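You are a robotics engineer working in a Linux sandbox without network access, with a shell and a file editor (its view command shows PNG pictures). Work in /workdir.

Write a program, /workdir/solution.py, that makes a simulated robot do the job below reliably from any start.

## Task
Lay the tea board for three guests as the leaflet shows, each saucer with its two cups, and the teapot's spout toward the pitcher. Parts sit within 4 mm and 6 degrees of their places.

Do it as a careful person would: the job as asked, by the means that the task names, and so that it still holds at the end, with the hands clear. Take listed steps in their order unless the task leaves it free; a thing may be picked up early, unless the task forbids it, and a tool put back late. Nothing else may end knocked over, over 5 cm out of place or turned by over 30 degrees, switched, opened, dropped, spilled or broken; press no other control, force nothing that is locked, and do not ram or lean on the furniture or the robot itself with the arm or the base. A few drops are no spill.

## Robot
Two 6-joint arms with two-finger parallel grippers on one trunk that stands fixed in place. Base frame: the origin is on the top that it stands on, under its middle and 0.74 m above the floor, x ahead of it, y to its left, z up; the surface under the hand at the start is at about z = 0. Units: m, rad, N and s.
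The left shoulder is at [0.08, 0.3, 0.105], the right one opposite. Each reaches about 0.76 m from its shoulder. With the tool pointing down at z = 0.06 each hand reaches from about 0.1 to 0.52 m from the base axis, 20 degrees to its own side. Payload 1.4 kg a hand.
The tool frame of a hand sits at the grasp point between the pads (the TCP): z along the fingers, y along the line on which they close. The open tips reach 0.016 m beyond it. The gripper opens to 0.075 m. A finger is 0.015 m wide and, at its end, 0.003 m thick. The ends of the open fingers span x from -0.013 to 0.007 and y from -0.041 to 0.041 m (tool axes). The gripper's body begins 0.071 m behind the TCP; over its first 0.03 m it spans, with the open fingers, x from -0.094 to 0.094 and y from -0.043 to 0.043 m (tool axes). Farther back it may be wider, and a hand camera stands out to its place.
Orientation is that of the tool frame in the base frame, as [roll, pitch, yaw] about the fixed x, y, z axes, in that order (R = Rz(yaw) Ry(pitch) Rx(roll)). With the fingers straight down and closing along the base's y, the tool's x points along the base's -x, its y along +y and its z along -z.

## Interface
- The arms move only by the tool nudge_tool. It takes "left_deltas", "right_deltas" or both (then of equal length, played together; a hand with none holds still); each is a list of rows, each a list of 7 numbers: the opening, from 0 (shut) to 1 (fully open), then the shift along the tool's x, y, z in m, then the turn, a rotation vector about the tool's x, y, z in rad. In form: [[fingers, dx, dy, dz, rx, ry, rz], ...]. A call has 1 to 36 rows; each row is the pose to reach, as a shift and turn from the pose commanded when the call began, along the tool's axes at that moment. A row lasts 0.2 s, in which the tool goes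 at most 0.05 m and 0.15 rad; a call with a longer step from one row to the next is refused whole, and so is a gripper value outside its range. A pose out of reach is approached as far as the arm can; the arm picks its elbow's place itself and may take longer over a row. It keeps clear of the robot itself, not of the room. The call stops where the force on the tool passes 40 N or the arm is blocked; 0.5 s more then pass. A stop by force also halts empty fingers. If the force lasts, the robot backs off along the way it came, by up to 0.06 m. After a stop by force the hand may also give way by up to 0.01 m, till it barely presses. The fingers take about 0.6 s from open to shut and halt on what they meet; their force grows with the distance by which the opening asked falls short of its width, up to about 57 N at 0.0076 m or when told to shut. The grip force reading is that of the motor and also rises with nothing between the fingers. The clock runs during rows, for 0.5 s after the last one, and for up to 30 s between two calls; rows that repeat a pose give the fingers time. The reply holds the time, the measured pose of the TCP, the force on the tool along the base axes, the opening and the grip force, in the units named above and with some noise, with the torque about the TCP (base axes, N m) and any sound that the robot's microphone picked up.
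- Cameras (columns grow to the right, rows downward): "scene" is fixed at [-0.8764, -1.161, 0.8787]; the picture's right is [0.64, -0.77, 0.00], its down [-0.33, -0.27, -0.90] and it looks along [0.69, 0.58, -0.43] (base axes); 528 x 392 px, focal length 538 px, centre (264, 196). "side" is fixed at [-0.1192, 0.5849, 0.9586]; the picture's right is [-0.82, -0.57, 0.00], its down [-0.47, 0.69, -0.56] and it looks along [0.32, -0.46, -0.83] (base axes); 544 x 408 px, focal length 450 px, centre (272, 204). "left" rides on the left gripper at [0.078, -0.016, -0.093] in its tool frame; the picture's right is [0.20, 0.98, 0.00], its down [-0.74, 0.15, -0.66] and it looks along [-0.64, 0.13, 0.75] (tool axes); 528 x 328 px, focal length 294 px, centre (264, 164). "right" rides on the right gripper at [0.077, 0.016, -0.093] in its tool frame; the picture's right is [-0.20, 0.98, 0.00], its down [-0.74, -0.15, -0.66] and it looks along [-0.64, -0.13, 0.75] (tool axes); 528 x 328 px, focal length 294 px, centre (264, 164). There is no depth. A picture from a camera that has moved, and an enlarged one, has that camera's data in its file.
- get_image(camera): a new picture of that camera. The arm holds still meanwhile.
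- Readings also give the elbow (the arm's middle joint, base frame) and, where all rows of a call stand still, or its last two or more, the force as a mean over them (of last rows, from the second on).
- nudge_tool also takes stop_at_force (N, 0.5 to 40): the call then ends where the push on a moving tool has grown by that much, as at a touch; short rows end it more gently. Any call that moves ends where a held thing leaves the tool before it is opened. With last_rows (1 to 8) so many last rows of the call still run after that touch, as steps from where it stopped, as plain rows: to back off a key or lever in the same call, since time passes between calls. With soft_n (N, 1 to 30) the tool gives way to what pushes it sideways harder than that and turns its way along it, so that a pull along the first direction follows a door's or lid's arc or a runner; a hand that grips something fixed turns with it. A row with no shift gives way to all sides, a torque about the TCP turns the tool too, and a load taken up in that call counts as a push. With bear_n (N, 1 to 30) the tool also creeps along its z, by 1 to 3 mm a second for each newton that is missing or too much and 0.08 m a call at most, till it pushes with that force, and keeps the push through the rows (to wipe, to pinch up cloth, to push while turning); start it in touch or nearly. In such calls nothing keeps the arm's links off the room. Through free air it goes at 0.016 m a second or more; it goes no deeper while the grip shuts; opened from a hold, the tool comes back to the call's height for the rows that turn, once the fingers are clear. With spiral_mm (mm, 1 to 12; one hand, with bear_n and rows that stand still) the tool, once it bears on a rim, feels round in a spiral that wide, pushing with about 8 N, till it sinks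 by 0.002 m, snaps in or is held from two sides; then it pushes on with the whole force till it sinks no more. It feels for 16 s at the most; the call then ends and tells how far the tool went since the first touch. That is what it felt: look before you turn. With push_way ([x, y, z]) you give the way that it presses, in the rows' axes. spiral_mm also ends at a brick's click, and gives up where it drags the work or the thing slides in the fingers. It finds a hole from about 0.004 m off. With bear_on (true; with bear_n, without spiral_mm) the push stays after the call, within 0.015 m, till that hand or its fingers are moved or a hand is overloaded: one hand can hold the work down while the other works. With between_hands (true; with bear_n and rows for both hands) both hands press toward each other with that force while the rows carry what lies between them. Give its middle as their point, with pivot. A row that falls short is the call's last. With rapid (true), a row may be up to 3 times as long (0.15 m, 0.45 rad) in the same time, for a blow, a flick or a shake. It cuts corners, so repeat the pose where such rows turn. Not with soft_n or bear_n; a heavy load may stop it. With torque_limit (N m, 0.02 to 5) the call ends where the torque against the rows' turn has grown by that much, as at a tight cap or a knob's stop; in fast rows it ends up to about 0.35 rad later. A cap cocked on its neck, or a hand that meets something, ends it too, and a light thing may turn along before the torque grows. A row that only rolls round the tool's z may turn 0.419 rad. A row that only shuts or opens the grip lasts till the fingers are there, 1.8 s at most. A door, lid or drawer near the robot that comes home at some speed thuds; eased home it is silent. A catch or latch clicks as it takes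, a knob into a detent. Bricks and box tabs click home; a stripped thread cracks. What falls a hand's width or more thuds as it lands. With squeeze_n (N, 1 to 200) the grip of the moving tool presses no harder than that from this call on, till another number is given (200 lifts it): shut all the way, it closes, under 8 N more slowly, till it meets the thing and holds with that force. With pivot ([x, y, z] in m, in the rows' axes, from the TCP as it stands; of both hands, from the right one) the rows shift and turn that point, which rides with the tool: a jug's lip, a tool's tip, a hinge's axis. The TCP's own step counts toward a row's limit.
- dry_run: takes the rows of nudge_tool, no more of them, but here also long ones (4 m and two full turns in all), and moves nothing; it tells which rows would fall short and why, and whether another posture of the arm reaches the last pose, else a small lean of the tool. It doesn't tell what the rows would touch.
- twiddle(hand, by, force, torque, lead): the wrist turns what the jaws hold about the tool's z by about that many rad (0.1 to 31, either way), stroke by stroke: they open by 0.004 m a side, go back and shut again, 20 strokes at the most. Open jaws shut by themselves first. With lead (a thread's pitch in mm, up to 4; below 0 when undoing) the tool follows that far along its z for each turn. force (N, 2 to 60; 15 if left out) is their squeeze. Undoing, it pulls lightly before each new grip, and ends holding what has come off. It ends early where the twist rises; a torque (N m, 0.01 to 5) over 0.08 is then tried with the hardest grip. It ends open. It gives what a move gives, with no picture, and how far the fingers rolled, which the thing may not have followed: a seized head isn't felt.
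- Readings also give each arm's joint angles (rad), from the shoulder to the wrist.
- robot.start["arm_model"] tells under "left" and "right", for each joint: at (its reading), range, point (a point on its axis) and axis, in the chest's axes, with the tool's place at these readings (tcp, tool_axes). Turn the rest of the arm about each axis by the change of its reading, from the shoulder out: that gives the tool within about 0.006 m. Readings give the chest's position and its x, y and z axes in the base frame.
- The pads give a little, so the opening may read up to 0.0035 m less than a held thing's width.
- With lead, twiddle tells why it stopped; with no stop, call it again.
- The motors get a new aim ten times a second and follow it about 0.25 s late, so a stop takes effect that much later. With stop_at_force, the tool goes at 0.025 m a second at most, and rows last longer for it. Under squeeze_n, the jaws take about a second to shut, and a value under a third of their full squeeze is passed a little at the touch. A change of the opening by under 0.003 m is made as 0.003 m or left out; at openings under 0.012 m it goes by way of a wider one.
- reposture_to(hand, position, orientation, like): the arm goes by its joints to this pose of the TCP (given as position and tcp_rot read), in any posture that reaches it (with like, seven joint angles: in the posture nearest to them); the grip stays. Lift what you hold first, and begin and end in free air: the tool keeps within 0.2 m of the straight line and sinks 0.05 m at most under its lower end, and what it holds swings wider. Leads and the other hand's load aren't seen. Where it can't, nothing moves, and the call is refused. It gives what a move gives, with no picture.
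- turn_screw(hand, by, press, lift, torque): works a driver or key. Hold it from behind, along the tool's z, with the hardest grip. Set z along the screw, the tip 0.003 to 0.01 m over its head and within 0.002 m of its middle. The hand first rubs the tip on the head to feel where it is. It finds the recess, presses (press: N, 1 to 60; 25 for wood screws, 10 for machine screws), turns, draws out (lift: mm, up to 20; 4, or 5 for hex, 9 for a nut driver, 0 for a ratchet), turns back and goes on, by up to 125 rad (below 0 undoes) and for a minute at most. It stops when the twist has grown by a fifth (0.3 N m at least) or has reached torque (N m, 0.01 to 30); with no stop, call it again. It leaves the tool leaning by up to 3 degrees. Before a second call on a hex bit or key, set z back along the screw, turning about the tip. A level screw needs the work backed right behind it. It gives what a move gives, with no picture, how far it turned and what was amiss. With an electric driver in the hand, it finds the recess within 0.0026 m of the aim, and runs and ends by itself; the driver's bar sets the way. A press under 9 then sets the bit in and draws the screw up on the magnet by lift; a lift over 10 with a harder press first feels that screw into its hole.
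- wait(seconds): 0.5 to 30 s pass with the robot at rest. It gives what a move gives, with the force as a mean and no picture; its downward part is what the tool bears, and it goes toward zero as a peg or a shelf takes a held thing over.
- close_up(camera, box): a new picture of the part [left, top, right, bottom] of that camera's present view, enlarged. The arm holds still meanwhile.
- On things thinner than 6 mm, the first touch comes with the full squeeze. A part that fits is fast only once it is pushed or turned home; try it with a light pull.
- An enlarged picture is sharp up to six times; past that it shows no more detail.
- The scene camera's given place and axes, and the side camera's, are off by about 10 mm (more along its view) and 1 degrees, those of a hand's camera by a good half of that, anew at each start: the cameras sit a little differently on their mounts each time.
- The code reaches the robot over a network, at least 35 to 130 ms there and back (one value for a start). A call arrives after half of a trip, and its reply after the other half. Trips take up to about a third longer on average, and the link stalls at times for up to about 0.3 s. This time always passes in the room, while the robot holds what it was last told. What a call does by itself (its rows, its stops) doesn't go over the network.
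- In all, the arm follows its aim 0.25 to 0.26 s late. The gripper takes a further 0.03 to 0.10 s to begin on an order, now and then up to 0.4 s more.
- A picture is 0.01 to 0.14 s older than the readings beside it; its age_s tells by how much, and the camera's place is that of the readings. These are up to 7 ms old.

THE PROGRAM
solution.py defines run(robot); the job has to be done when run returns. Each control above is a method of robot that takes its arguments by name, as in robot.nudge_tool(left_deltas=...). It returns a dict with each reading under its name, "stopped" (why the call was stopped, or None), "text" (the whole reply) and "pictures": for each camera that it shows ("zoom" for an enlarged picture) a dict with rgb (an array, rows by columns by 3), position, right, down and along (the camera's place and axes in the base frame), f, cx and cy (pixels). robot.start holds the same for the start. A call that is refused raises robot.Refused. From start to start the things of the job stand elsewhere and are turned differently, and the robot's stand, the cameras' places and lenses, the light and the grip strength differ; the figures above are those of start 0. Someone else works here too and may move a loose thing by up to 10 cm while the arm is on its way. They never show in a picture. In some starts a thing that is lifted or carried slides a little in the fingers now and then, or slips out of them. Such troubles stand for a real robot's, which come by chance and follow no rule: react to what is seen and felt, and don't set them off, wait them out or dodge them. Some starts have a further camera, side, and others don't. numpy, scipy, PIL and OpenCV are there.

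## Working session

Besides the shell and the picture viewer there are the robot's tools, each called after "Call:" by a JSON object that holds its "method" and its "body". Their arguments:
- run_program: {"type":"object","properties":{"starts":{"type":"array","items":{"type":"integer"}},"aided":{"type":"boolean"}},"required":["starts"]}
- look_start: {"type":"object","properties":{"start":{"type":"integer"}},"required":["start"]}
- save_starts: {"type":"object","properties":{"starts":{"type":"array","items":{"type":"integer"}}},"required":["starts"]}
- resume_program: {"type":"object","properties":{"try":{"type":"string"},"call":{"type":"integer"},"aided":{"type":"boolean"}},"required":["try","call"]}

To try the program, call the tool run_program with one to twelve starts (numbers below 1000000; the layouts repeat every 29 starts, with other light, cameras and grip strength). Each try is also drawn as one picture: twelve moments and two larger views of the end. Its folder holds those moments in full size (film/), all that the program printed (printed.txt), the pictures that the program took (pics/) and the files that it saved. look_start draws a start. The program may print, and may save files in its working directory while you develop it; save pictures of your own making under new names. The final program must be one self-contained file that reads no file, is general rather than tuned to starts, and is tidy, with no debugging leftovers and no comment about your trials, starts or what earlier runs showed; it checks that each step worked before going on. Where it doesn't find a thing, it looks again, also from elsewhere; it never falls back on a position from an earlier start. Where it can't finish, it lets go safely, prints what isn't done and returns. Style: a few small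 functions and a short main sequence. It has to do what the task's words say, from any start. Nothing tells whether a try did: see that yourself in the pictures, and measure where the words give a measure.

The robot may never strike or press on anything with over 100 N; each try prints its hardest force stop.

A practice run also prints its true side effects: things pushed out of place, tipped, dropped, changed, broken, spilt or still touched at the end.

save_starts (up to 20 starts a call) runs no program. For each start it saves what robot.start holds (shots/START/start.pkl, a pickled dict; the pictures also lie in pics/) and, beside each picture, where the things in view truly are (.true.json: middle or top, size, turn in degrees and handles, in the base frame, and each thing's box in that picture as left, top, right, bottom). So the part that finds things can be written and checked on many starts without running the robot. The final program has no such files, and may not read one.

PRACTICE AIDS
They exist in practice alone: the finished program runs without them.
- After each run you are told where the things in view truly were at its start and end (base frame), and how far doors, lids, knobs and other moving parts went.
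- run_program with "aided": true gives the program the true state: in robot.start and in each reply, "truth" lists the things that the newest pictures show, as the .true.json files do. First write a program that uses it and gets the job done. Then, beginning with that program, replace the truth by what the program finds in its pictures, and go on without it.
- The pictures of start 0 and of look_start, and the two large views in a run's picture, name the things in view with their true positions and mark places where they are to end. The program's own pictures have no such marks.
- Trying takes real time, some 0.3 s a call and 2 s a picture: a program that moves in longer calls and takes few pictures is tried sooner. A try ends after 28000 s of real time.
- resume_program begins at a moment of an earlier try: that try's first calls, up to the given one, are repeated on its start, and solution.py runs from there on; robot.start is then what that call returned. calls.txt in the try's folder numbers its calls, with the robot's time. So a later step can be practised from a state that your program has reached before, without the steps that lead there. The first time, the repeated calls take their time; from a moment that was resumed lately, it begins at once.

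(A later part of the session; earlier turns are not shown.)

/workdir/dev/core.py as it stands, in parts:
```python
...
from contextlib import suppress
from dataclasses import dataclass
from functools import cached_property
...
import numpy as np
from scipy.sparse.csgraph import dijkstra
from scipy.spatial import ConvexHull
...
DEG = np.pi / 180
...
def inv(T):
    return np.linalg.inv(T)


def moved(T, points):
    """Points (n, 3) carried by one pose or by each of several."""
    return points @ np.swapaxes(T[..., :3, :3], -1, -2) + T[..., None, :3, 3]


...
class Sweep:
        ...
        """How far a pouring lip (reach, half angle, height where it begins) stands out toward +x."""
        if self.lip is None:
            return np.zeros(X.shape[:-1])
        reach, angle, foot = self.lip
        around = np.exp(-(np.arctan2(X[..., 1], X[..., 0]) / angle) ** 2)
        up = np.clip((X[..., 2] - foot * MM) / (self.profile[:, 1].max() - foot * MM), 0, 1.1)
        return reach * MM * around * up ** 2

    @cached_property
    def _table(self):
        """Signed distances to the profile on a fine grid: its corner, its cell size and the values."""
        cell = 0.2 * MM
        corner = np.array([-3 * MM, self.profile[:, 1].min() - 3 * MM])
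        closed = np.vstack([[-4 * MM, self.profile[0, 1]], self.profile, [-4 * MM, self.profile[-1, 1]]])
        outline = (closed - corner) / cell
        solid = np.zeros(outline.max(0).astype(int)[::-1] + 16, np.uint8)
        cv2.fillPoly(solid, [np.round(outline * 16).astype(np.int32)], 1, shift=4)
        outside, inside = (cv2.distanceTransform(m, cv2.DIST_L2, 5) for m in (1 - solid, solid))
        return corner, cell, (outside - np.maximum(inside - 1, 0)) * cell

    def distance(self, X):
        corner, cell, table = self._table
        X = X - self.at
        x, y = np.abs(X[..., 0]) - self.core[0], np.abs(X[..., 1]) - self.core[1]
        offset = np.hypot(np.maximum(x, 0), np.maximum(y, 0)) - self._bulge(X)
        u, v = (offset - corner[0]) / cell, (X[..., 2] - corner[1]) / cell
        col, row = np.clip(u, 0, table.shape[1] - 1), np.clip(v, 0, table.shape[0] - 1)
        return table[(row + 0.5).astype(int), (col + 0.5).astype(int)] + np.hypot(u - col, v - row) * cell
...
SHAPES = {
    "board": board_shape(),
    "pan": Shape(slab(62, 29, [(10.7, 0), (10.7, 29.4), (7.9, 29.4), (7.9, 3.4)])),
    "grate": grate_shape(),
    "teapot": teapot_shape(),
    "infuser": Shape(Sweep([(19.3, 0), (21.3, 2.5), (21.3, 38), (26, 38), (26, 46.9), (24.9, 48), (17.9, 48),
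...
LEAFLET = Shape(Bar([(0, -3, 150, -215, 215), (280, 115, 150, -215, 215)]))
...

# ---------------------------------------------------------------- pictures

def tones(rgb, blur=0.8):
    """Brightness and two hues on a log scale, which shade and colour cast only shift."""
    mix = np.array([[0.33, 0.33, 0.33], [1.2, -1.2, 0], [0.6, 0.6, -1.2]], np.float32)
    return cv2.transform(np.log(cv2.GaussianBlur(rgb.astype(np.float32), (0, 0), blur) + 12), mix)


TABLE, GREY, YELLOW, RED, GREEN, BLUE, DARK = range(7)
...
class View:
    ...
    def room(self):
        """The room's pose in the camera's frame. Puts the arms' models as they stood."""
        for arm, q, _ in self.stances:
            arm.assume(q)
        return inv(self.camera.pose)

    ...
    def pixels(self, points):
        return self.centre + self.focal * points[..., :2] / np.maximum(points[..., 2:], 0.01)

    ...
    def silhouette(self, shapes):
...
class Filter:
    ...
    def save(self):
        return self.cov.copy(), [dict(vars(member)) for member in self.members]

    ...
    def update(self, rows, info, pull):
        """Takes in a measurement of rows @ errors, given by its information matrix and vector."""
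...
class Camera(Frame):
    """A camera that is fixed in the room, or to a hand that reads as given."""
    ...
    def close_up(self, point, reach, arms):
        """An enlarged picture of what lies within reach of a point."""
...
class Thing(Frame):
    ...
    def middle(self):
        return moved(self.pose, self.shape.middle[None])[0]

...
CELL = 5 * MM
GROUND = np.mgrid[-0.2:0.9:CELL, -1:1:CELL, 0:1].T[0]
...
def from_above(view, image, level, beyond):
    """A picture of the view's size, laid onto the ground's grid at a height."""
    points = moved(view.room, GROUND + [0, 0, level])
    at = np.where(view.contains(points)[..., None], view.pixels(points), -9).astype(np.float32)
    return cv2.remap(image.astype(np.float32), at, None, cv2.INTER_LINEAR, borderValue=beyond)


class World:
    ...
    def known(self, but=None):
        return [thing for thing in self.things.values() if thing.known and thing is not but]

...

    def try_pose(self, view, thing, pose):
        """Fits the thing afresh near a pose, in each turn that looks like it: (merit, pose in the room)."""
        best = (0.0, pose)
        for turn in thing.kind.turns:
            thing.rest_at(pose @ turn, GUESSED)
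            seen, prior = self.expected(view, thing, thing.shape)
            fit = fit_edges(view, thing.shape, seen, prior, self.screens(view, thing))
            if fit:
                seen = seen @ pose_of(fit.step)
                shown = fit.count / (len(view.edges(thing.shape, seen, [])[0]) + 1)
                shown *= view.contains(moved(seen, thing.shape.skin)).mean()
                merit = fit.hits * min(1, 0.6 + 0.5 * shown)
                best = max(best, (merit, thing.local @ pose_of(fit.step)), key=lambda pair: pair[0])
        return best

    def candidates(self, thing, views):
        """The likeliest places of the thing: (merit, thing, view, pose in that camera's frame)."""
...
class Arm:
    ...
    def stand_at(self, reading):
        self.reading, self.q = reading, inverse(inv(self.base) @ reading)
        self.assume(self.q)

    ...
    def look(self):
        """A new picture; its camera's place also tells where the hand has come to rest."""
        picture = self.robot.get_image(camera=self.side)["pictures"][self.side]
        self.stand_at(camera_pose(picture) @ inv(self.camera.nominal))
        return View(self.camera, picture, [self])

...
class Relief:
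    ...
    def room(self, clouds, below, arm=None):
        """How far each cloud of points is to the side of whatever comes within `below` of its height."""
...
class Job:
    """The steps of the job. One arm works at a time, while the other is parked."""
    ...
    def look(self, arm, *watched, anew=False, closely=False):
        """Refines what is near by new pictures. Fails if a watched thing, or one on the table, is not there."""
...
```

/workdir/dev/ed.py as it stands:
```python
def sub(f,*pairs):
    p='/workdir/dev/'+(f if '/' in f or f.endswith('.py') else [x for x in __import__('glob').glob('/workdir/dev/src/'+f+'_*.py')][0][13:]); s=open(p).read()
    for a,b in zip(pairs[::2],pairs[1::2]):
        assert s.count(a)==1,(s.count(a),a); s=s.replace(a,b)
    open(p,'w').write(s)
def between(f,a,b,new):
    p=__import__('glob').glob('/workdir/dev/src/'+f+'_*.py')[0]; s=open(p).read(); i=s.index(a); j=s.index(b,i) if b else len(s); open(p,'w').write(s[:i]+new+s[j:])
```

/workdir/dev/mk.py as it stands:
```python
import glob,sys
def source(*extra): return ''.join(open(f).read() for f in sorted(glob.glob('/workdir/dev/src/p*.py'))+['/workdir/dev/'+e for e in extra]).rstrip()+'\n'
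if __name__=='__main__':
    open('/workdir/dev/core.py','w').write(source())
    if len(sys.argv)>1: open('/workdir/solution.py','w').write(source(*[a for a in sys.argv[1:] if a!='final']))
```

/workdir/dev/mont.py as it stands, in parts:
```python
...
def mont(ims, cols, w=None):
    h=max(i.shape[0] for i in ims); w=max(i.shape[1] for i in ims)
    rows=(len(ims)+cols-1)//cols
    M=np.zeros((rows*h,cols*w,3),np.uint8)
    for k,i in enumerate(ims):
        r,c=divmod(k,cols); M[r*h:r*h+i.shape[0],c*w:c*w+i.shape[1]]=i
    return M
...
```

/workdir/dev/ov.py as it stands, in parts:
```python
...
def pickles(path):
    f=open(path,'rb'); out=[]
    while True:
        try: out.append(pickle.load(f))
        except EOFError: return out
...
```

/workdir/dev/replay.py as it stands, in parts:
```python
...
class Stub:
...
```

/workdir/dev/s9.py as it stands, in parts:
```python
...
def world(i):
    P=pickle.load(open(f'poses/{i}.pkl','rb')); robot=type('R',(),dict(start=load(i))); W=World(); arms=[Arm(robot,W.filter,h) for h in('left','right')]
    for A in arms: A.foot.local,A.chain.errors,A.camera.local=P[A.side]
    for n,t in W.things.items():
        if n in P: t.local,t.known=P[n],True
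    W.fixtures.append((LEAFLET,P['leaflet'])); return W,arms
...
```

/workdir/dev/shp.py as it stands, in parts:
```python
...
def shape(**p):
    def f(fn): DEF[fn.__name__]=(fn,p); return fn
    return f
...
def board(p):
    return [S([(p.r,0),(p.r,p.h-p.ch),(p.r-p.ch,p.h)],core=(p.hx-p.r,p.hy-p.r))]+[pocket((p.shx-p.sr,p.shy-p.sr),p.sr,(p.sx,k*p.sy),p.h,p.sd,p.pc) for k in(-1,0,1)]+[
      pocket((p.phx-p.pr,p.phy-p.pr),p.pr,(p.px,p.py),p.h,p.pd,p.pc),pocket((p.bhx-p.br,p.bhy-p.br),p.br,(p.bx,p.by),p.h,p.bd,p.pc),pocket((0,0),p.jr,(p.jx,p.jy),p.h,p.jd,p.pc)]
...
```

Call:
{"method": "run_program", "body": {"starts": [4,9], "aided": true}}

```text
start 4: the program ran to its end; ended at 885 s after 373 calls; force stops 0; side effects: gongfu pan on the floor; picture: runs/029_start4/film.png
truly, at the start (base frame, m): drip pan middle [0.175, -0.189, 0.015], turned -101.0 degrees; bamboo grate middle [0.343, -0.046, 0.009], turned 52.0 degrees; clay teapot middle [0.466, 0.0, 0.031], turned -86.0 degrees; teapot infuser middle [0.122, 0.039, 0.024], turned -11.0 degrees; clay lid middle [0.194, 0.211, 0.016], turned 142.0 degrees; sharing pitcher middle [0.608, 0.044, 0.033], turned 166.0 degrees; copper strainer middle [0.461, -0.178, 0.01], turned -13.0 degrees; tool block middle [0.326, -0.208, 0.025], turned -84.0 degrees; bamboo scoop middle [0.513, 0.41, 0.006], turned -4.0 degrees; pot brush middle [0.507, 0.197, 0.006], turned -175.0 degrees; green oblong saucer middle [0.329, 0.533, 0.008], turned -176.0 degrees; green tasting cup middle [0.441, 0.608, 0.015], turned -169.0 degrees; green aroma cup middle [0.549, 0.655, 0.025], turned -60.0 degrees; white oblong saucer middle [0.334, 0.715, 0.008], turned -165.0 degrees; white tasting cup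 middle [0.468, 0.54, 0.015], turned -95.0 degrees; white aroma cup middle [0.31, 0.799, 0.025], turned 44.0 degrees
truly, at the end (base frame, m): drip pan middle [0.197, 0.069, -0.724], turned -5.0 degrees; bamboo grate middle [0.421, -0.333, 0.009], turned -101.0 degrees; clay teapot middle [0.226, -0.177, 0.031], turned 106.0 degrees; teapot infuser middle [0.55, -0.099, 0.024], turned 4.0 degrees; clay lid middle [0.194, 0.211, 0.016], turned 142.0 degrees; sharing pitcher middle [0.45, 0.004, 0.033], turned 166.0 degrees; copper strainer middle [0.383, 0.189, 0.036], turned 47.0 degrees; tool block middle [0.367, -0.05, 0.025], turned -92.0 degrees; bamboo scoop middle [0.279, 0.039, 0.01], turned -101.0 degrees; pot brush middle [0.094, 0.033, 0.006], turned -124.0 degrees; green oblong saucer middle [0.121, 0.123, 0.008], turned -153.0 degrees; green tasting cup middle [0.516, 0.207, 0.015], turned -157.0 degrees; green aroma cup middle [0.313, 0.401, 0.037], turned -78.0 degrees; white oblong saucer middle [0.204, 0.4, 0.008], turned 147.0 degrees; white tasting cup middle [0.319, 0.323, 0.04], turned 37.0 degrees; white aroma cup middle [0.233, 0.173, 0.015], turned -28.0 degrees

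start 9: the program ran to its end; ended at 662 s after 330 calls; force stops 0; side effects: none; picture: runs/029_start9/film.png
truly, at the start (base frame, m): drip pan middle [0.123, 0.144, 0.015], turned 54.0 degrees; bamboo grate middle [0.29, -0.072, 0.009], turned -100.0 degrees; clay teapot middle [0.463, -0.089, 0.031], turned -87.0 degrees; teapot infuser middle [0.377, -0.236, 0.024], turned 105.0 degrees; clay lid middle [0.448, -0.34, 0.016], turned -151.0 degrees; sharing pitcher middle [0.548, -0.016, 0.033], turned -90.0 degrees; copper strainer middle [0.695, -0.147, 0.01], turned 131.0 degrees; tool block middle [0.173, 0.001, 0.025], turned -123.0 degrees; bamboo scoop middle [0.552, 0.299, 0.006], turned 3.0 degrees; pot brush middle [0.541, 0.125, 0.006], turned -165.0 degrees; green oblong saucer middle [0.389, 0.543, 0.008], turned 92.0 degrees; green tasting cup middle [0.631, 0.461, 0.015], turned 19.0 degrees; green aroma cup middle [0.122, 0.633, 0.025], turned 176.0 degrees; white oblong saucer middle [0.518, 0.433, 0.008], turned 172.0 degrees; white tasting cup middle [0.232, 0.502, 0.015], turned -108.0 degrees; white aroma cup middle [0.511, 0.651, 0.025], turned -127.0 degrees
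truly, at the end (base frame, m): drip pan middle [0.144, 0.198, 0.015], turned 46.0 degrees; bamboo grate middle [0.44, 0.103, 0.035], turned 110.0 degrees; clay teapot middle [0.382, 0.072, 0.058], turned -166.0 degrees; teapot infuser middle [0.362, -0.203, 0.024], turned 45.0 degrees; clay lid middle [0.439, -0.236, 0.016], turned 87.0 degrees; sharing pitcher middle [0.409, -0.173, 0.029], turned -122.0 degrees; copper strainer middle [0.193, -0.273, 0.01], turned 60.0 degrees; tool block middle [0.267, -0.083, 0.015], turned -107.0 degrees; bamboo scoop middle [0.552, 0.299, 0.006], turned 3.0 degrees; pot brush middle [0.129, 0.126, 0.006], turned 64.0 degrees; green oblong saucer middle [0.515, -0.138, 0.008], turned 19.0 degrees; green tasting cup middle [0.323, 0.236, 0.036], turned -103.0 degrees; green aroma cup middle [0.299, 0.345, 0.038], turned 52.0 degrees; white oblong saucer middle [0.369, 0.343, 0.034], turned 58.0 degrees; white tasting cup middle [0.425, 0.237, 0.027], turned 178.0 degrees; white aroma cup middle [0.202, 0.289, 0.02], turned -53.0 degrees
```

```bash
cd /workdir/dev; for s in 4 9; do grep -v "^ *see" ../runs/029_start$s/log.txt | grep -v grasp | sed -e "s/'name': '[a-z ]*', //; s/'size': [^]]*\], //" | cut -c1-210; done
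```

```text
[44 60s] CAMERAS ('scene', array([-0.9, -0.8, -3.6, -0.7,  0.1, -0.2])) ('side', array([-4. , -2.9,  4. , -0. , -0.1,  0.2]))
[55 112s] DROPPED pan  [ 420.9 -371.8    0. ] {'centre': [0.197, 0.069, -0.724], 'yaw': -5.0, 'tilt': 0, 'foot_top_z': [-0.739, -0.709]}
[78 175s] DROPPED grate  [ 342.9 -333.3    0. ] {'centre': [0.421, -0.333, 0.009], 'yaw': -101.0, 'tilt': 0, 'foot_top_z': [0.0, 0.018]}
[99 224s] DROPPED teapot  [ 229.8 -207.     0. ] {'centre': [0.226, -0.177, 0.031], 'yaw': 106.0, 'tilt': 0, 'foot_top_z': [0.0, 0.061]}
[121 278s] DROPPED infuser  [411.2  73.7   0. ] {'centre': [0.531, -0.098, 0.024], 'yaw': 14.0, 'tilt': 83, 'foot_top_z': [-0.012, 0.06]}
[135 328s] TROUBLE lid the lid has to be taken in another way
[147 351s] DROPPED pitcher  [456.4  -3.5   0. ] {'centre': [0.45, 0.004, 0.033], 'yaw': 166.0, 'tilt': 0, 'foot_top_z': [0.0, 0.066]}
[170 413s] DROPPED strainer over [381.3 179.3  24.8] {'centre': [0.383, 0.189, 0.036], 'yaw': 47.0, 'tilt': 0, 'foot_top_z': [0.026, 0.045]}
[170 413s] route tight 2 3
[190 461s] route tight 3 3
[194 471s] DROPPED block  [360.  -47.4   0. ] {'centre': [0.367, -0.05, 0.025], 'yaw': -92.0, 'tilt': 0, 'foot_top_z': [0.0, 0.05]}
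[216 524s] DROPPED scoop  [183.3  16.6   0. ] {'centre': [0.279, 0.039, 0.01], 'yaw': -101.0, 'tilt': 87, 'foot_top_z': [-0.005, 0.024]}
[239 588s] DROPPED brush  [160.3  70.3   0. ] {'centre': [0.094, 0.033, 0.006], 'yaw': -124.0, 'tilt': 90, 'foot_top_z': [0.0, 0.012]}
[261 640s] DROPPED green saucer  [143.  144.7   0. ] {'centre': [0.121, 0.123, 0.008], 'yaw': -153.0, 'tilt': 0, 'foot_top_z': [0.0, 0.015]}
[284 696s] DROPPED white saucer  [216.6 373.    0. ] {'centre': [0.204, 0.4, 0.008], 'yaw': 147.0, 'tilt': 0, 'foot_top_z': [0.0, 0.015]}
[304 741s] DROPPED green aroma cup over [357.8 410.9  25. ] {'centre': [0.313, 0.401, 0.037], 'yaw': -78.0, 'tilt': 81, 'foot_top_z': [0.012, 0.063]}
[326 788s] DROPPED white aroma cup  [211.1 124.    0. ] {'centre': [0.233, 0.173, 0.015], 'yaw': -28.0, 'tilt': 89, 'foot_top_z': [-0.007, 0.037]}
[347 832s] DROPPED green tasting cup  [517.6 213.7   0. ] {'centre': [0.516, 0.207, 0.015], 'yaw': -157.0, 'tilt': 0, 'foot_top_z': [0.0, 0.03]}
[364 865s] DROPPED white tasting cup over [331.4 317.3  25. ] {'centre': [0.319, 0.323, 0.04], 'yaw': 37.0, 'tilt': 62, 'foot_top_z': [0.004, 0.075]}
[364 865s] route tight 4 3
[373 884s] END real 1042 cpu 187
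[44 62s] CAMERAS ('scene', array([-2.2, -0.4, 15.5, -0.7, -0.5, -0.3])) ('side', array([ 0.5,  3.9, -4.3, -0.3,  0.4,  0.1]))
[50 102s] TROUBLE pan the pan is not where it was
[63 130s] DROPPED grate over [443.2  59.4  25.1] {'centre': [0.44, 0.103, 0.035], 'yaw': 110.0, 'tilt': 0, 'foot_top_z': [0.026, 0.044]}
[84 177s] DROPPED teapot over [387.6  79.6  24.7] {'centre': [0.382, 0.072, 0.058], 'yaw': -166.0, 'tilt': 5, 'foot_top_z': [0.021, 0.095]}
[84 177s] route tight 4 3
[104 211s] DROPPED infuser  [ 381.  -171.9    0. ] {'centre': [0.381, -0.183, 0.024], 'yaw': 55.0, 'tilt': 0, 'foot_top_z': [0.0, 0.048]}
[123 248s] DROPPED lid  [ 429.6 -266.6    0. ] {'centre': [0.439, -0.236, 0.016], 'yaw': 87.0, 'tilt': 0, 'foot_top_z': [0.0, 0.032]}
[140 283s] route tight 4 4
[144 298s] DROPPED pitcher over [417.3  59.6  24.7] {'centre': [0.409, -0.173, 0.029], 'yaw': -122.0, 'tilt': 90, 'foot_top_z': [-0.009, 0.066]}
[163 330s] DROPPED strainer  [ 221.9 -302.4    0. ] {'centre': [0.193, -0.273, 0.01], 'yaw': 60.0, 'tilt': 0, 'foot_top_z': [0.0, 0.019]}
[178 351s] DROPPED block  [ 304.6 -144.5    0. ] {'centre': [0.267, -0.083, 0.015], 'yaw': -107.0, 'tilt': 90, 'foot_top_z': [-0.001, 0.03]}
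[188 374s] skip scoop
[200 402s] DROPPED brush  [116.7 100.8   0. ] {'centre': [0.129, 0.126, 0.006], 'yaw': 64.0, 'tilt': 90, 'foot_top_z': [0.0, 0.012]}
[222 452s] DROPPED green saucer  [ 518.  -139.9    0. ] {'centre': [0.515, -0.138, 0.008], 'yaw': 19.0, 'tilt': 0, 'foot_top_z': [0.0, 0.015]}
[243 495s] DROPPED white saucer over [347.3 314.4  25. ] {'centre': [0.369, 0.343, 0.034], 'yaw': 58.0, 'tilt': 0, 'foot_top_z': [0.026, 0.041]}
[264 539s] DROPPED green aroma cup over [327.8 334.7  25. ] {'centre': [0.299, 0.345, 0.038], 'yaw': 52.0, 'tilt': 72, 'foot_top_z': [0.01, 0.067]}
[285 581s] DROPPED white aroma cup  [211.7 268.6   0. ] {'centre': [0.202, 0.289, 0.02], 'yaw': -53.0, 'tilt': 64, 'foot_top_z': [-0.008, 0.048]}
[302 607s] DROPPED green tasting cup over [320.7 233.7  24.7] {'centre': [0.323, 0.236, 0.036], 'yaw': -103.0, 'tilt': 0, 'foot_top_z': [0.021, 0.051]}
[323 649s] DROPPED white tasting cup over [432.5 223.5  25.1] {'centre': [0.425, 0.237, 0.027], 'yaw': 178.0, 'tilt': 62, 'foot_top_z': [-0.009, 0.062]}
[330 662s] END real 727 cpu 74
```

View /workdir/runs/029_start4/film.png

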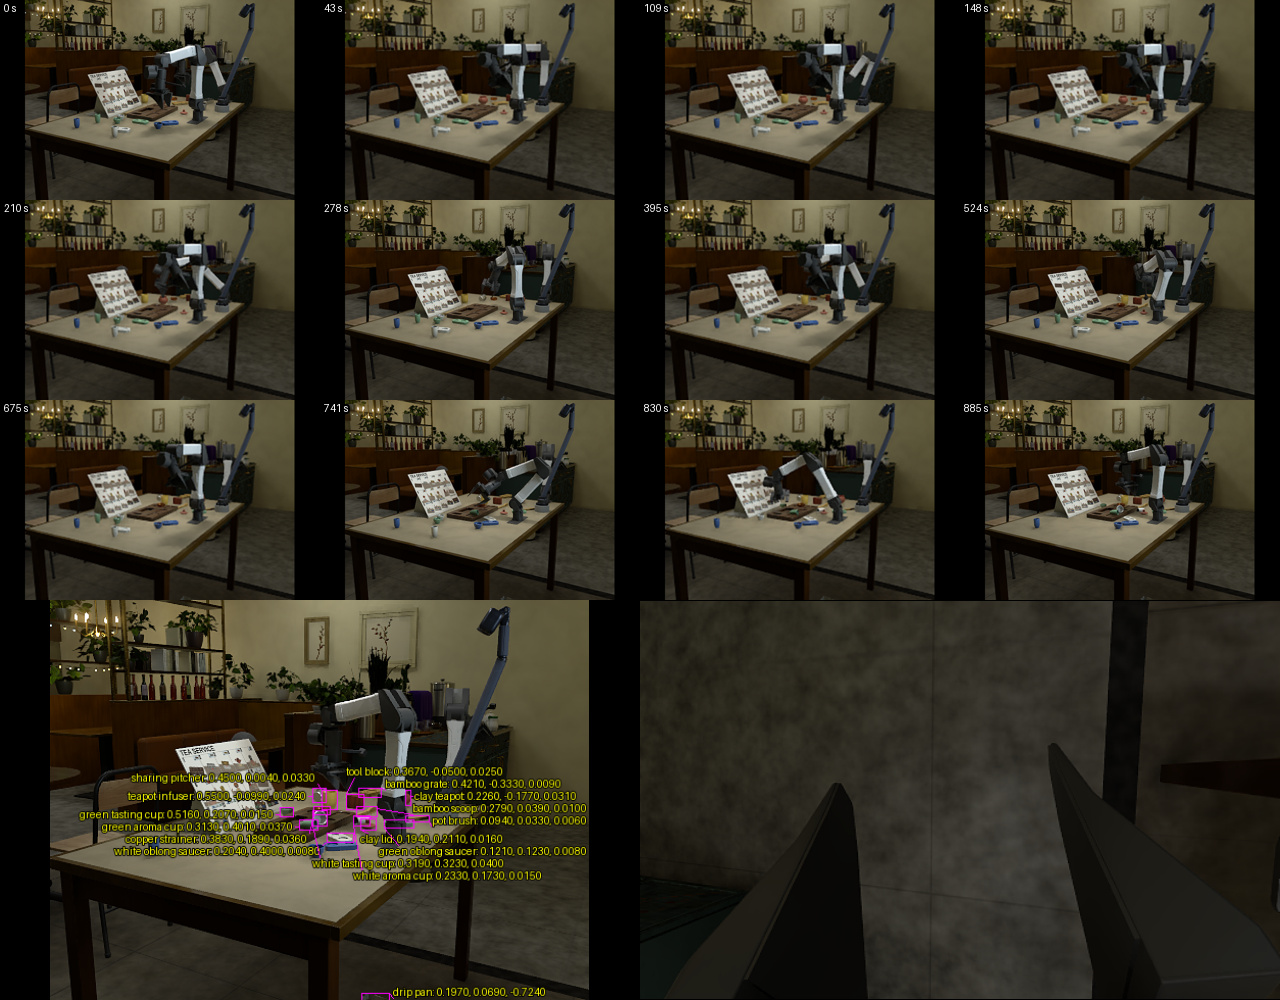

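```bash
cd /workdir/dev
cat > dd.py <<'E'
"""drop samples: sample(k) -> job, thing, hand views, fixed views, truth"""
import sys,time,core; from core import *; from replay import *; from ov import pickles,draw; from mont import mont,Image
np.set_printoptions(precision=1,suppress=True,linewidth=190); core.note=lambda *a:0
D=[(run,d) for run in sorted(glob.glob('/workdir/runs/029_start*')) for d in pickles(run+'/drops.pkl')]
STUBS={}
def restore(stub,S):
    job=Job(stub); W=job.world
    job.cameras=[Camera(W.filter,stub,n,np.r_[0.008,0.008,0.02,[0.8*DEG]*3]) for n in sorted(stub.start['pictures'].keys()&{'scene','side'})]
    W.filter.cov=S['cov'].copy(); W.fixtures.append((LEAFLET,S['leaflet']))
    for m,s in zip(W.filter.members,S['members']): vars(m).update(s); m.parent=None if s['parent'] is None else W.filter.members[s['parent']]
    for a,(r,g,o) in zip(job.arms,S['arms']): a.reading,a.gap,a.opening,a.q=r,g,o,a.chain.q
    return job
def sample(k):
    run,d=D[k]; stub=STUBS.setdefault(run,None) or Stub(run); STUBS[run]=stub; job=restore(stub,d['state']); arms={a.side:a for a in job.arms}; V=[]; F=[]
    for c,name in d['shots']:
        stub.k=c-1
        if name in arms: V.append(arms[name].look())
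        else:
            for a,(r,g) in zip(job.arms,d['arms']): a.stand_at(r); a.gap=g
            F.append(next(x for x in job.cameras if x.name==name).close_up(np.array(d['truth']['centre']),0.12,job.arms))
    return job,job.world.things[d['name']],V,F,d['truth']
def crop(v,point,size=200,reach=0.09):
    p=moved(v.room,np.array([point]))[0]; u=v.pixels(p); w=2*reach*v.focal/p[2]; s=size/w; g=(v.rgb/max(np.percentile(v.rgb,99),60)).clip(0,1)**0.6*255
    M=np.array([[s,0,size/2-u[0]*s],[0,s,size/2-u[1]*s]]); return cv2.warpAffine(g.astype('u1'),M,(size,size),flags=cv2.INTER_CUBIC),M
if __name__=='__main__':
    ims=[]
    for k in map(int,sys.argv[1:]):
        job,t,V,F,tr=sample(k); print(k,t.name,tr['centre'],tr.get('tilt'))
        for v in (V+[V[-1]]*3)[:3]:
            im=crop(v,tr['centre'],210)[0]; cv2.putText(im,str(k),(3,16),0,.6,(255,0,255),2); ims.append(im)
    Image.fromarray(mont(ims,6)).save('a.png')
E
python mk.py; python -c "
from dd import *
for k,(r,d) in enumerate(D): print(k,d['name'],d['truth'].get('tilt'),round(d['truth']['centre'][2]*1e3),len(d['shots']),end=' | ')"; python dd.py 3 5 7 11 12 14 15 16 19 21 26 28
```

```text
0 pan 0 -724 5 | 1 grate 0 9 5 | 2 teapot 0 31 5 | 3 infuser 83 24 5 | 4 pitcher 0 33 5 | 5 strainer 0 36 5 | 6 block 0 25 5 | 7 scoop 87 10 5 | 8 brush 90 6 5 | 9 green saucer 0 8 5 | 10 white saucer 0 8 5 | 11 green aroma cup 81 37 5 | 12 white aroma cup 89 15 5 | 13 green tasting cup 0 15 3 | 14 white tasting cup 62 40 5 | 15 grate 0 35 5 | 16 teapot 5 58 5 | 17 infuser 0 24 5 | 18 lid 0 16 5 | 19 pitcher 90 29 5 | 20 strainer 0 10 3 | 21 block 90 15 5 | 22 brush 90 6 5 | 23 green saucer 0 8 4 | 24 white saucer 0 34 5 | 25 green aroma cup 72 38 5 | 26 white aroma cup 64 20 4 | 27 green tasting cup 0 36 5 | 28 white tasting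 cup 62 27 4 | 3 infuser [0.531, -0.098, 0.024] 83
5 strainer [0.383, 0.189, 0.036] 0
7 scoop [0.279, 0.039, 0.01] 87
11 green aroma cup [0.313, 0.401, 0.037] 81
12 white aroma cup [0.233, 0.173, 0.015] 89
14 white tasting cup [0.319, 0.323, 0.04] 62
15 grate [0.44, 0.103, 0.035] 0
16 teapot [0.382, 0.072, 0.058] 5
19 pitcher [0.409, -0.173, 0.029] 90
21 block [0.267, -0.083, 0.015] 90
26 white aroma cup [0.202, 0.289, 0.02] 64
28 white tasting cup [0.425, 0.237, 0.027] 62
```

View /workdir/dev/a.png

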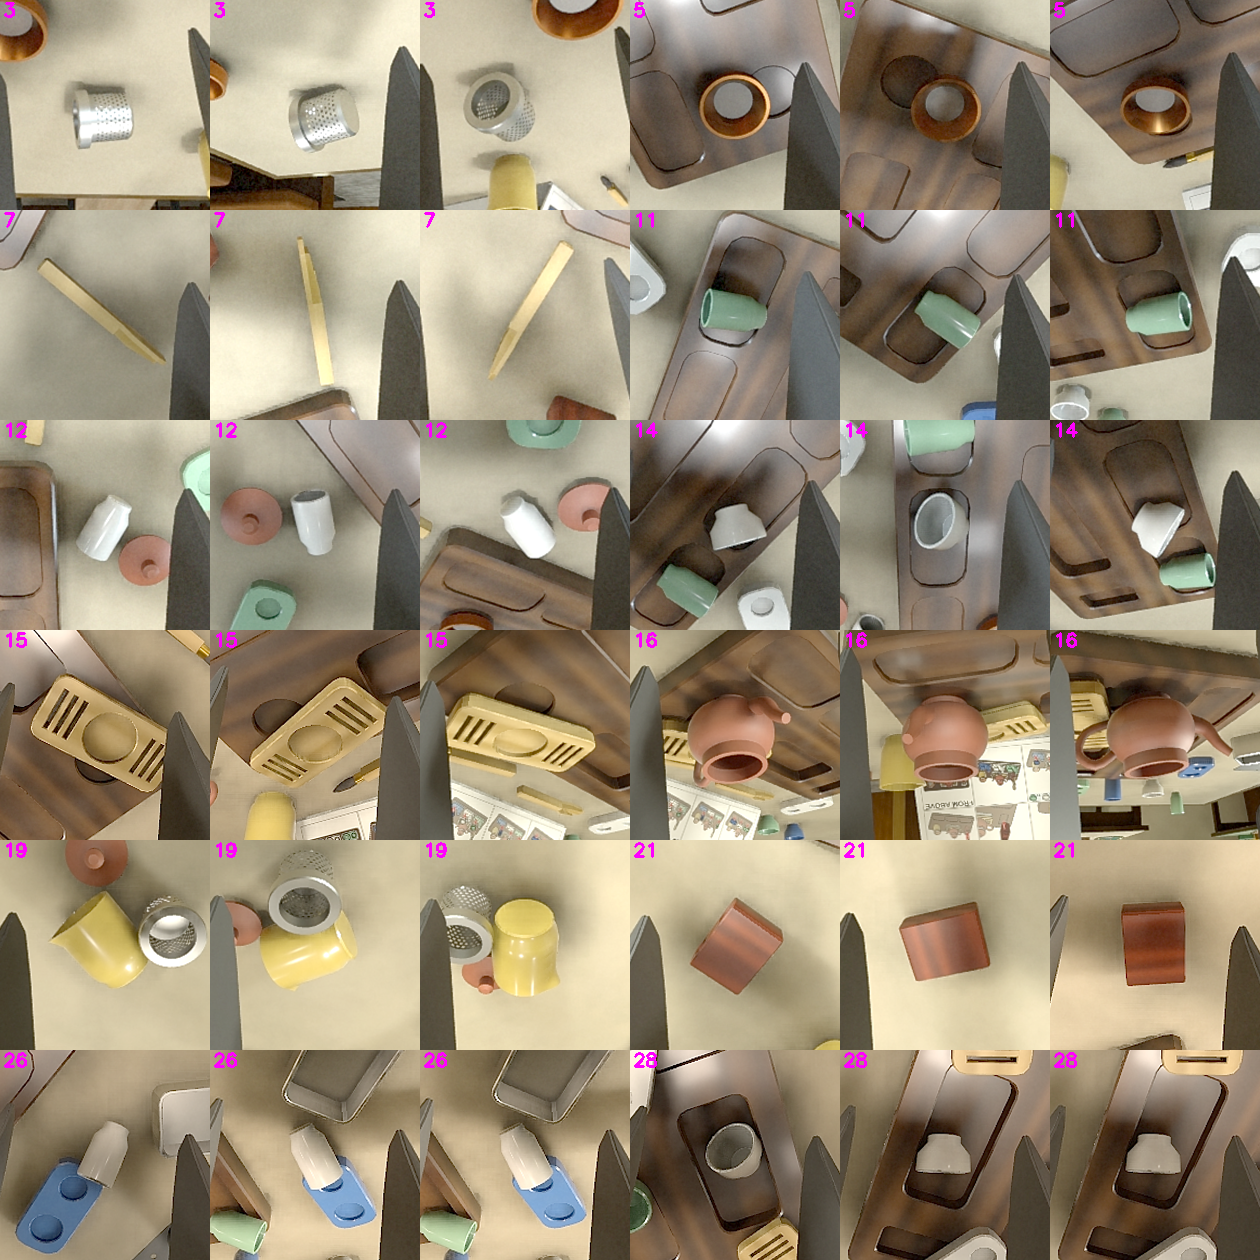

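```bash
cd /workdir/dev; export OMP_NUM_THREADS=1 OPENBLAS_NUM_THREADS=1; cat > d1.py <<'E'
from dd import *
ims=[]
for k in (5,16,21,18,14,28):
    job,t,V,F,tr=sample(k)
    for v in V[:2]:
        hues=tones(v.rgb,1.0)[...,1:]-v.camera.table_hue; red=hues[...,0]-0.25*hues[...,1]
        b=v.silhouette([(job.board.shape,v.room@job.board.pose)]); u=v.pixels(moved(v.room,np.array([tr['centre']])))[0].astype(int); d=np.hypot(*(np.mgrid[:v.size[1],:v.size[0]]-u[::-1,None,None]))<22
        print(k,t.name,'board',(np.percentile(red[b],[10,50,90,98])*100) if b.any() else '','thing',np.percentile(red[d],[10,50,90])*100)
        ims.append(np.hstack([cv2.resize((v.rgb/np.percentile(v.rgb,99)).clip(0,1)**0.6*255,(320,200)).astype('u1'),cv2.resize(cv2.applyColorMap((red*300).clip(0,255).astype('u1'),cv2.COLORMAP_JET)[...,::-1],(320,200))]))
Image.fromarray(mont(ims,2)).save('a.png')
E
python d1.py
```

```text
5 strainer board [ 2.1  8.9 19.2 37.7] thing [ 1.7  3.7 56.5]
5 strainer board [ 3.5 18.5 26.2 50.8] thing [ 4.7 12.3 49.4]
16 teapot board [ 3.  19.3 42.3 57.3] thing [35.4 43.6 46.6]
16 teapot board [ 1.4 16.8 24.  44. ] thing [35.4 40.6 44.2]
21 block board [ 6.4 18.3 46.9 73. ] thing [38.9 42.9 47.4]
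21 block board [ 3.8 19.2 44.9 70.6] thing [36.1 42.7 52.2]
18 lid board [-1.2  0.   1.1  1.9] thing [20.8 39.1 43.6]
18 lid board  thing [34.9 40.6 46.3]
14 white tasting cup board [-0.2 10.6 21.2 29.3] thing [-1.4 -0.2  3.3]
14 white tasting cup board [-4.1  9.4 18.1 24.2] thing [-7.8 -5.3  0.6]
28 white tasting cup board [-2.7  8.2 20.2 30.7] thing [-3.8 -2.   2.3]
28 white tasting cup board [ 0.8 11.8 28.4 51.1] thing [-0.1  0.7  6.6]
```

View /workdir/dev/a.png

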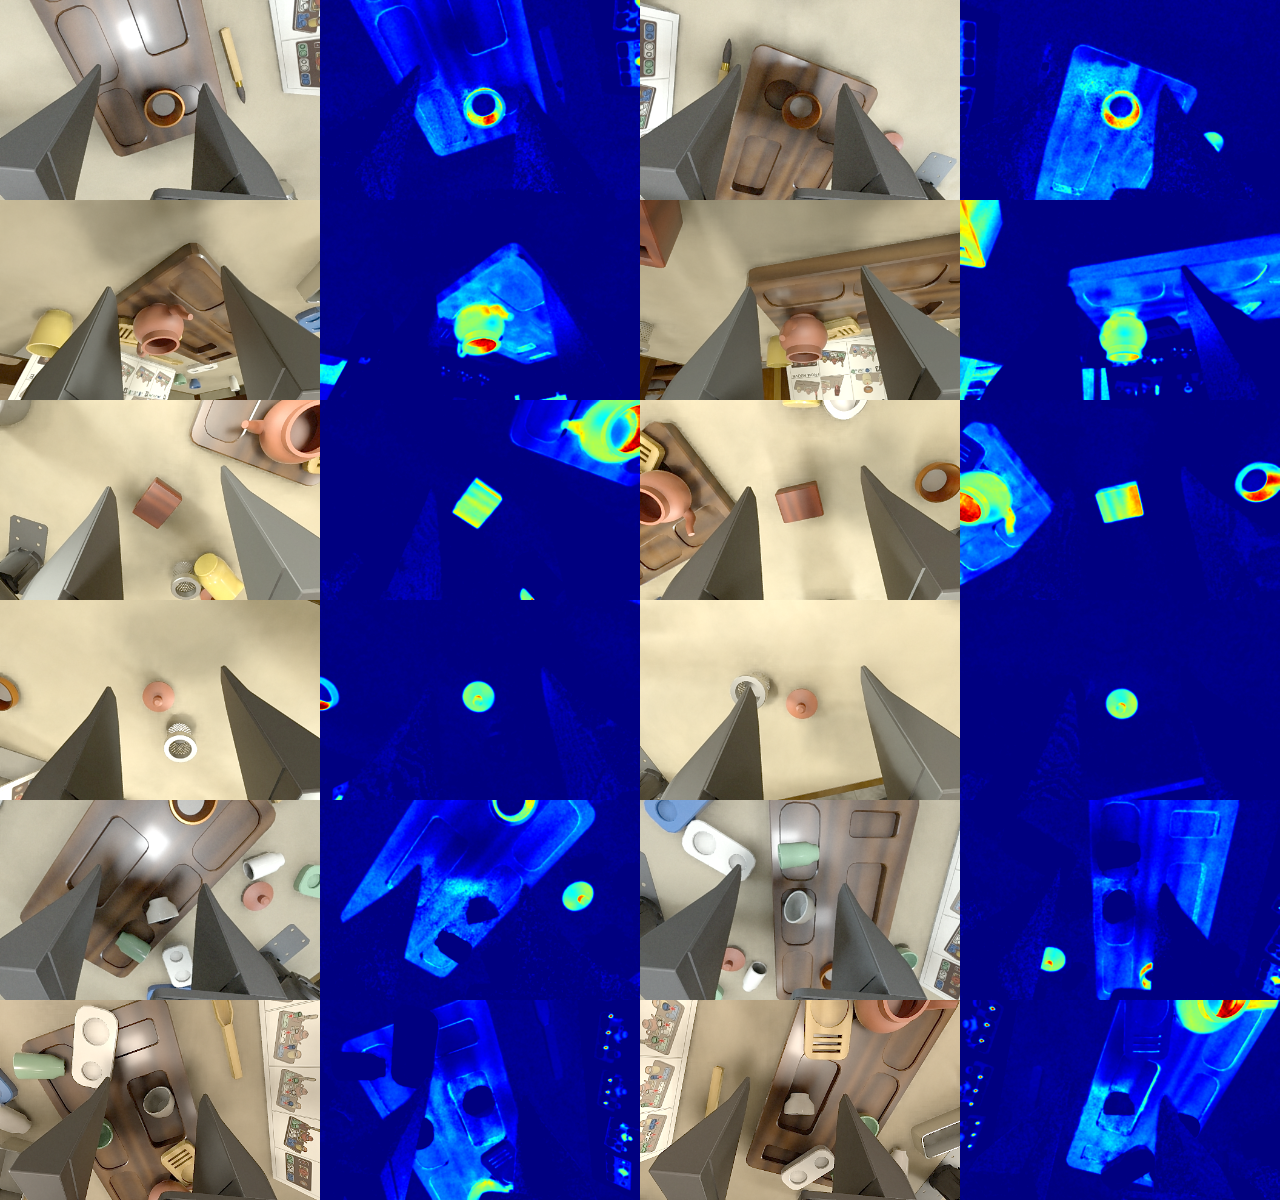

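```bash
cd /workdir/dev; export OMP_NUM_THREADS=1 OPENBLAS_NUM_THREADS=1; python - <<'E'
from ed import *
sub('p1','from scipy.sparse','from scipy import ndimage\nfrom scipy.sparse','from dataclasses import dataclass','from dataclasses import dataclass, replace')
sub('p4','''    @cached_property
    def colours(self):
        """Each pixel's colour class, judged against the table's hue."""
        hues = tones(self.rgb, 1.0)[..., 1:] - self.camera.table_hue
        table = hues[np.abs(hues).max(-1) < 0.06]
        red, yellow = np.moveaxis(hues - (np.median(table, 0) if len(table) > 5000 else 0), -1, 0)
        red = red - 0.25 * yellow
        tests''','''    @cached_property
    def hues(self):
        """How much redder and how much yellower than the table each pixel is."""
        hues = tones(self.rgb, 1.0)[..., 1:] - self.camera.table_hue
        table = hues[np.abs(hues).max(-1) < 0.06]
        red, yellow = np.moveaxis(hues - (np.median(table, 0) if len(table) > 5000 else 0), -1, 0)
        return red - 0.25 * yellow, yellow

    @cached_property
    def colours(self):
        red, yellow = self.hues
        tests''')
sub('p6','''    def try_pose(self''','''    def patches(self, thing, views):
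        """Points where the views agree on a patch of the thing's colour that nothing known explains."""
        levels, votes = np.arange(0.005, 0.09, 0.01), 0
        other_colours = [other.shape for other in self.known() if other.colour != thing.colour]
        for view in views:
            screens = [screen for screen in self.screens(view, thing) if screen[0] is not SHAPES["board"]]
            own = (view.colours == thing.colour) & ((thing.colour != RED) | (view.hues[0] > 0.3))
            evidence = 1.0 * (own & ~view.silhouette(screen for screen in screens if screen[0] not in other_colours))
            evidence -= ~own & ~view.silhouette(screens)
            votes += np.dstack([from_above(view, evidence, level, 0) for level in levels])
        labels, found = ndimage.label(votes > 0.55 * len(views))[0], []
        for label, box in enumerate(ndimage.find_objects(labels), 1):
            i, j, k = np.nonzero(labels == label)
            if len(i) > 12 and np.hypot(np.ptp(i), np.ptp(j)) * CELL < 2.6 * thing.shape.radius + 0.08:
                found.append((len(i), np.r_[GROUND[i, j, :2].mean(0), levels[k].mean()]))
        return sorted(found, key=lambda patch: -patch[0])

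    def try_pose(self''')
E
python mk.py; cat > d2.py <<'E'
from dd import *
for k in map(int,sys.argv[1:] or range(1,29)):
    job,t,V,F,tr=sample(k); W=job.world; c=np.array(tr['centre']); t0=time.time()
    P=W.patches(t,V); P1=W.patches(t,V[:1]); dt=time.time()-t0
    up=[(round(m,2),round(np.linalg.norm(moved(inv(v.room)@T,t.shape.middle[None])-c)*1e3)) for m,_,v,T in W.candidates(t,V)]
    print(k,t.name,tr['tilt'],len(V),*[f'{n}{((p-c)*1e3).round().astype(int)}' for n,p in P[:3]],'| one',*[f'{n}:{np.linalg.norm((p-c)[:2])*1e3:.0f}' for n,p in P1[:4]],'| up',*[f'{m}:{d}' for m,d in up],f'{dt:.1f}s',flush=True)
E
python d2.py
```

```text
1 grate 0 3 1004[ 1 -2 14] 46[114  -8   4] 31[-95  -5   4] | one 2030:14 415:155 287:193 165:123 | up 0.62:3 0.5s
2 teapot 0 3 719[ 2 -1  3] | one 1436:2 | up 0.83:1 0.83:1 0.4s
3 infuser 83 3 79[13  1 17] 27[-73 -80 -17] | one 126:123 | up 0.17:10 0.09:52 0.4s
4 pitcher 0 3 761[0 0 5] 25[34 56 -5] | one 17:313 16:282 | up 0.82:4 0.82:6 0.81:4 0.81:5 0.5s
5 strainer 0 3 38[-11 -14  -3] 17[-14  -3  26] | one 364:11 | up 0.4s
6 block 0 3 350[-1  2  2] | one 1471:184 795:2 | up 0.77:2 0.78:1 0.12:181 0.4s
7 scoop 87 3 195[0 0 6] | one 1088:174 577:10 153:357 37:324 | up 0.55:3 0.54:3 0.26:379 0.4s
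8 brush 90 3 103[189  31   4] 92[-12 -18   3] | one 445:21 17:132 16:142 | up 0.85:1 0.5:184 0.85:2 0.06:202 0.47:188 -0.03:164 0.4s
9 green saucer 0 3 676[ 0 -4 12] | one 1404:12 | up 0.74:1 0.74:2 0.4s
10 white saucer 0 3 778[-5  2 17] | one 2058:110 1377:9 | up 0.72:3 0.72:2 0.47:390 0.6s
11 green aroma cup 81 3 204[-5  2 -2] | one 600:5 165:222 | up 0.4s
12 white aroma cup 89 3 193[0 4 5] 66[-49 214   3] | one 444:5 58:42 15:46 | up 0.4s
13 green tasting cup 0 1 | one | up 0.68:4 0.2s
14 white tasting cup 62 3 398[-119   76  -24] 209[-2  3  2] 41[  59 -129  -13] | one 540:89 509:159 460:3 120:139 | up 0.2:165 0.4s
15 grate 0 3 1113[ 5 -3 -2] | one 2016:3 | up 0.62:46 0.4s
16 teapot 5 3 1063[ 5  5 -1] 35[ 74  23 -35] 23[ 21 168 -23] | one 148:424 125:201 15:102 15:321 | up 0.3:143 0.21:103 0.26:648 0.08:447 0.5s
17 infuser 0 3 107[ 1 -1 14] | one 681:1 | up 0.65:4 0.66:3 0.4s
18 lid 0 3 176[ 1 -5 -2] | one 532:17 | up 0.88:6 0.87:3 0.4s
19 pitcher 90 3 675[ 6 -3  5] | one 1379:7 | up 0.4s
20 strainer 0 1 332[ 0  1 28] 140[211  41  30] | one 332:1 140:215 | up 0.6:2 0.2s
21 block 90 3 836[114 154  29] 582[ 2 -2 10] | one 1307:191 1041:6 | up 0.01:20 0.4s
22 brush 90 3 88[-16   5   7] 32[-191  -16    6] | one 829:191 500:20 | up 0.72:3 0.72:2 -0.03:192 0.4s
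23 green saucer 0 2 547[-1 -5  7] | one 1253:32 13:130 | up 0.8:3 0.79:3 0.3s
24 white saucer 0 3 988[ 2 -4 -4] | one 988:227 126:74 | up 0.5s
25 green aroma cup 72 3 191[-1  1 -2] | one 586:2 | up 0.31:18 0.4s
26 white aroma cup 64 2 680[ -75 -103   11] 243[1 1 6] 99[-18 -76  30] | one 1592:172 1307:117 463:7 125:176 | up 0.09:13 0.25:189 0.6s
27 green tasting cup 0 3 253[ 1 -1  4] 128[-22 109 -11] | one 628:2 250:96 | up 0.4s
28 white tasting cup 62 2 404[-66  92  -2] 213[8 1 4] 111[-264   -7   -4] | one 884:22 303:209 163:245 16:18 | up -0.09:269 0.23:209 0.26:132 0.5s
```

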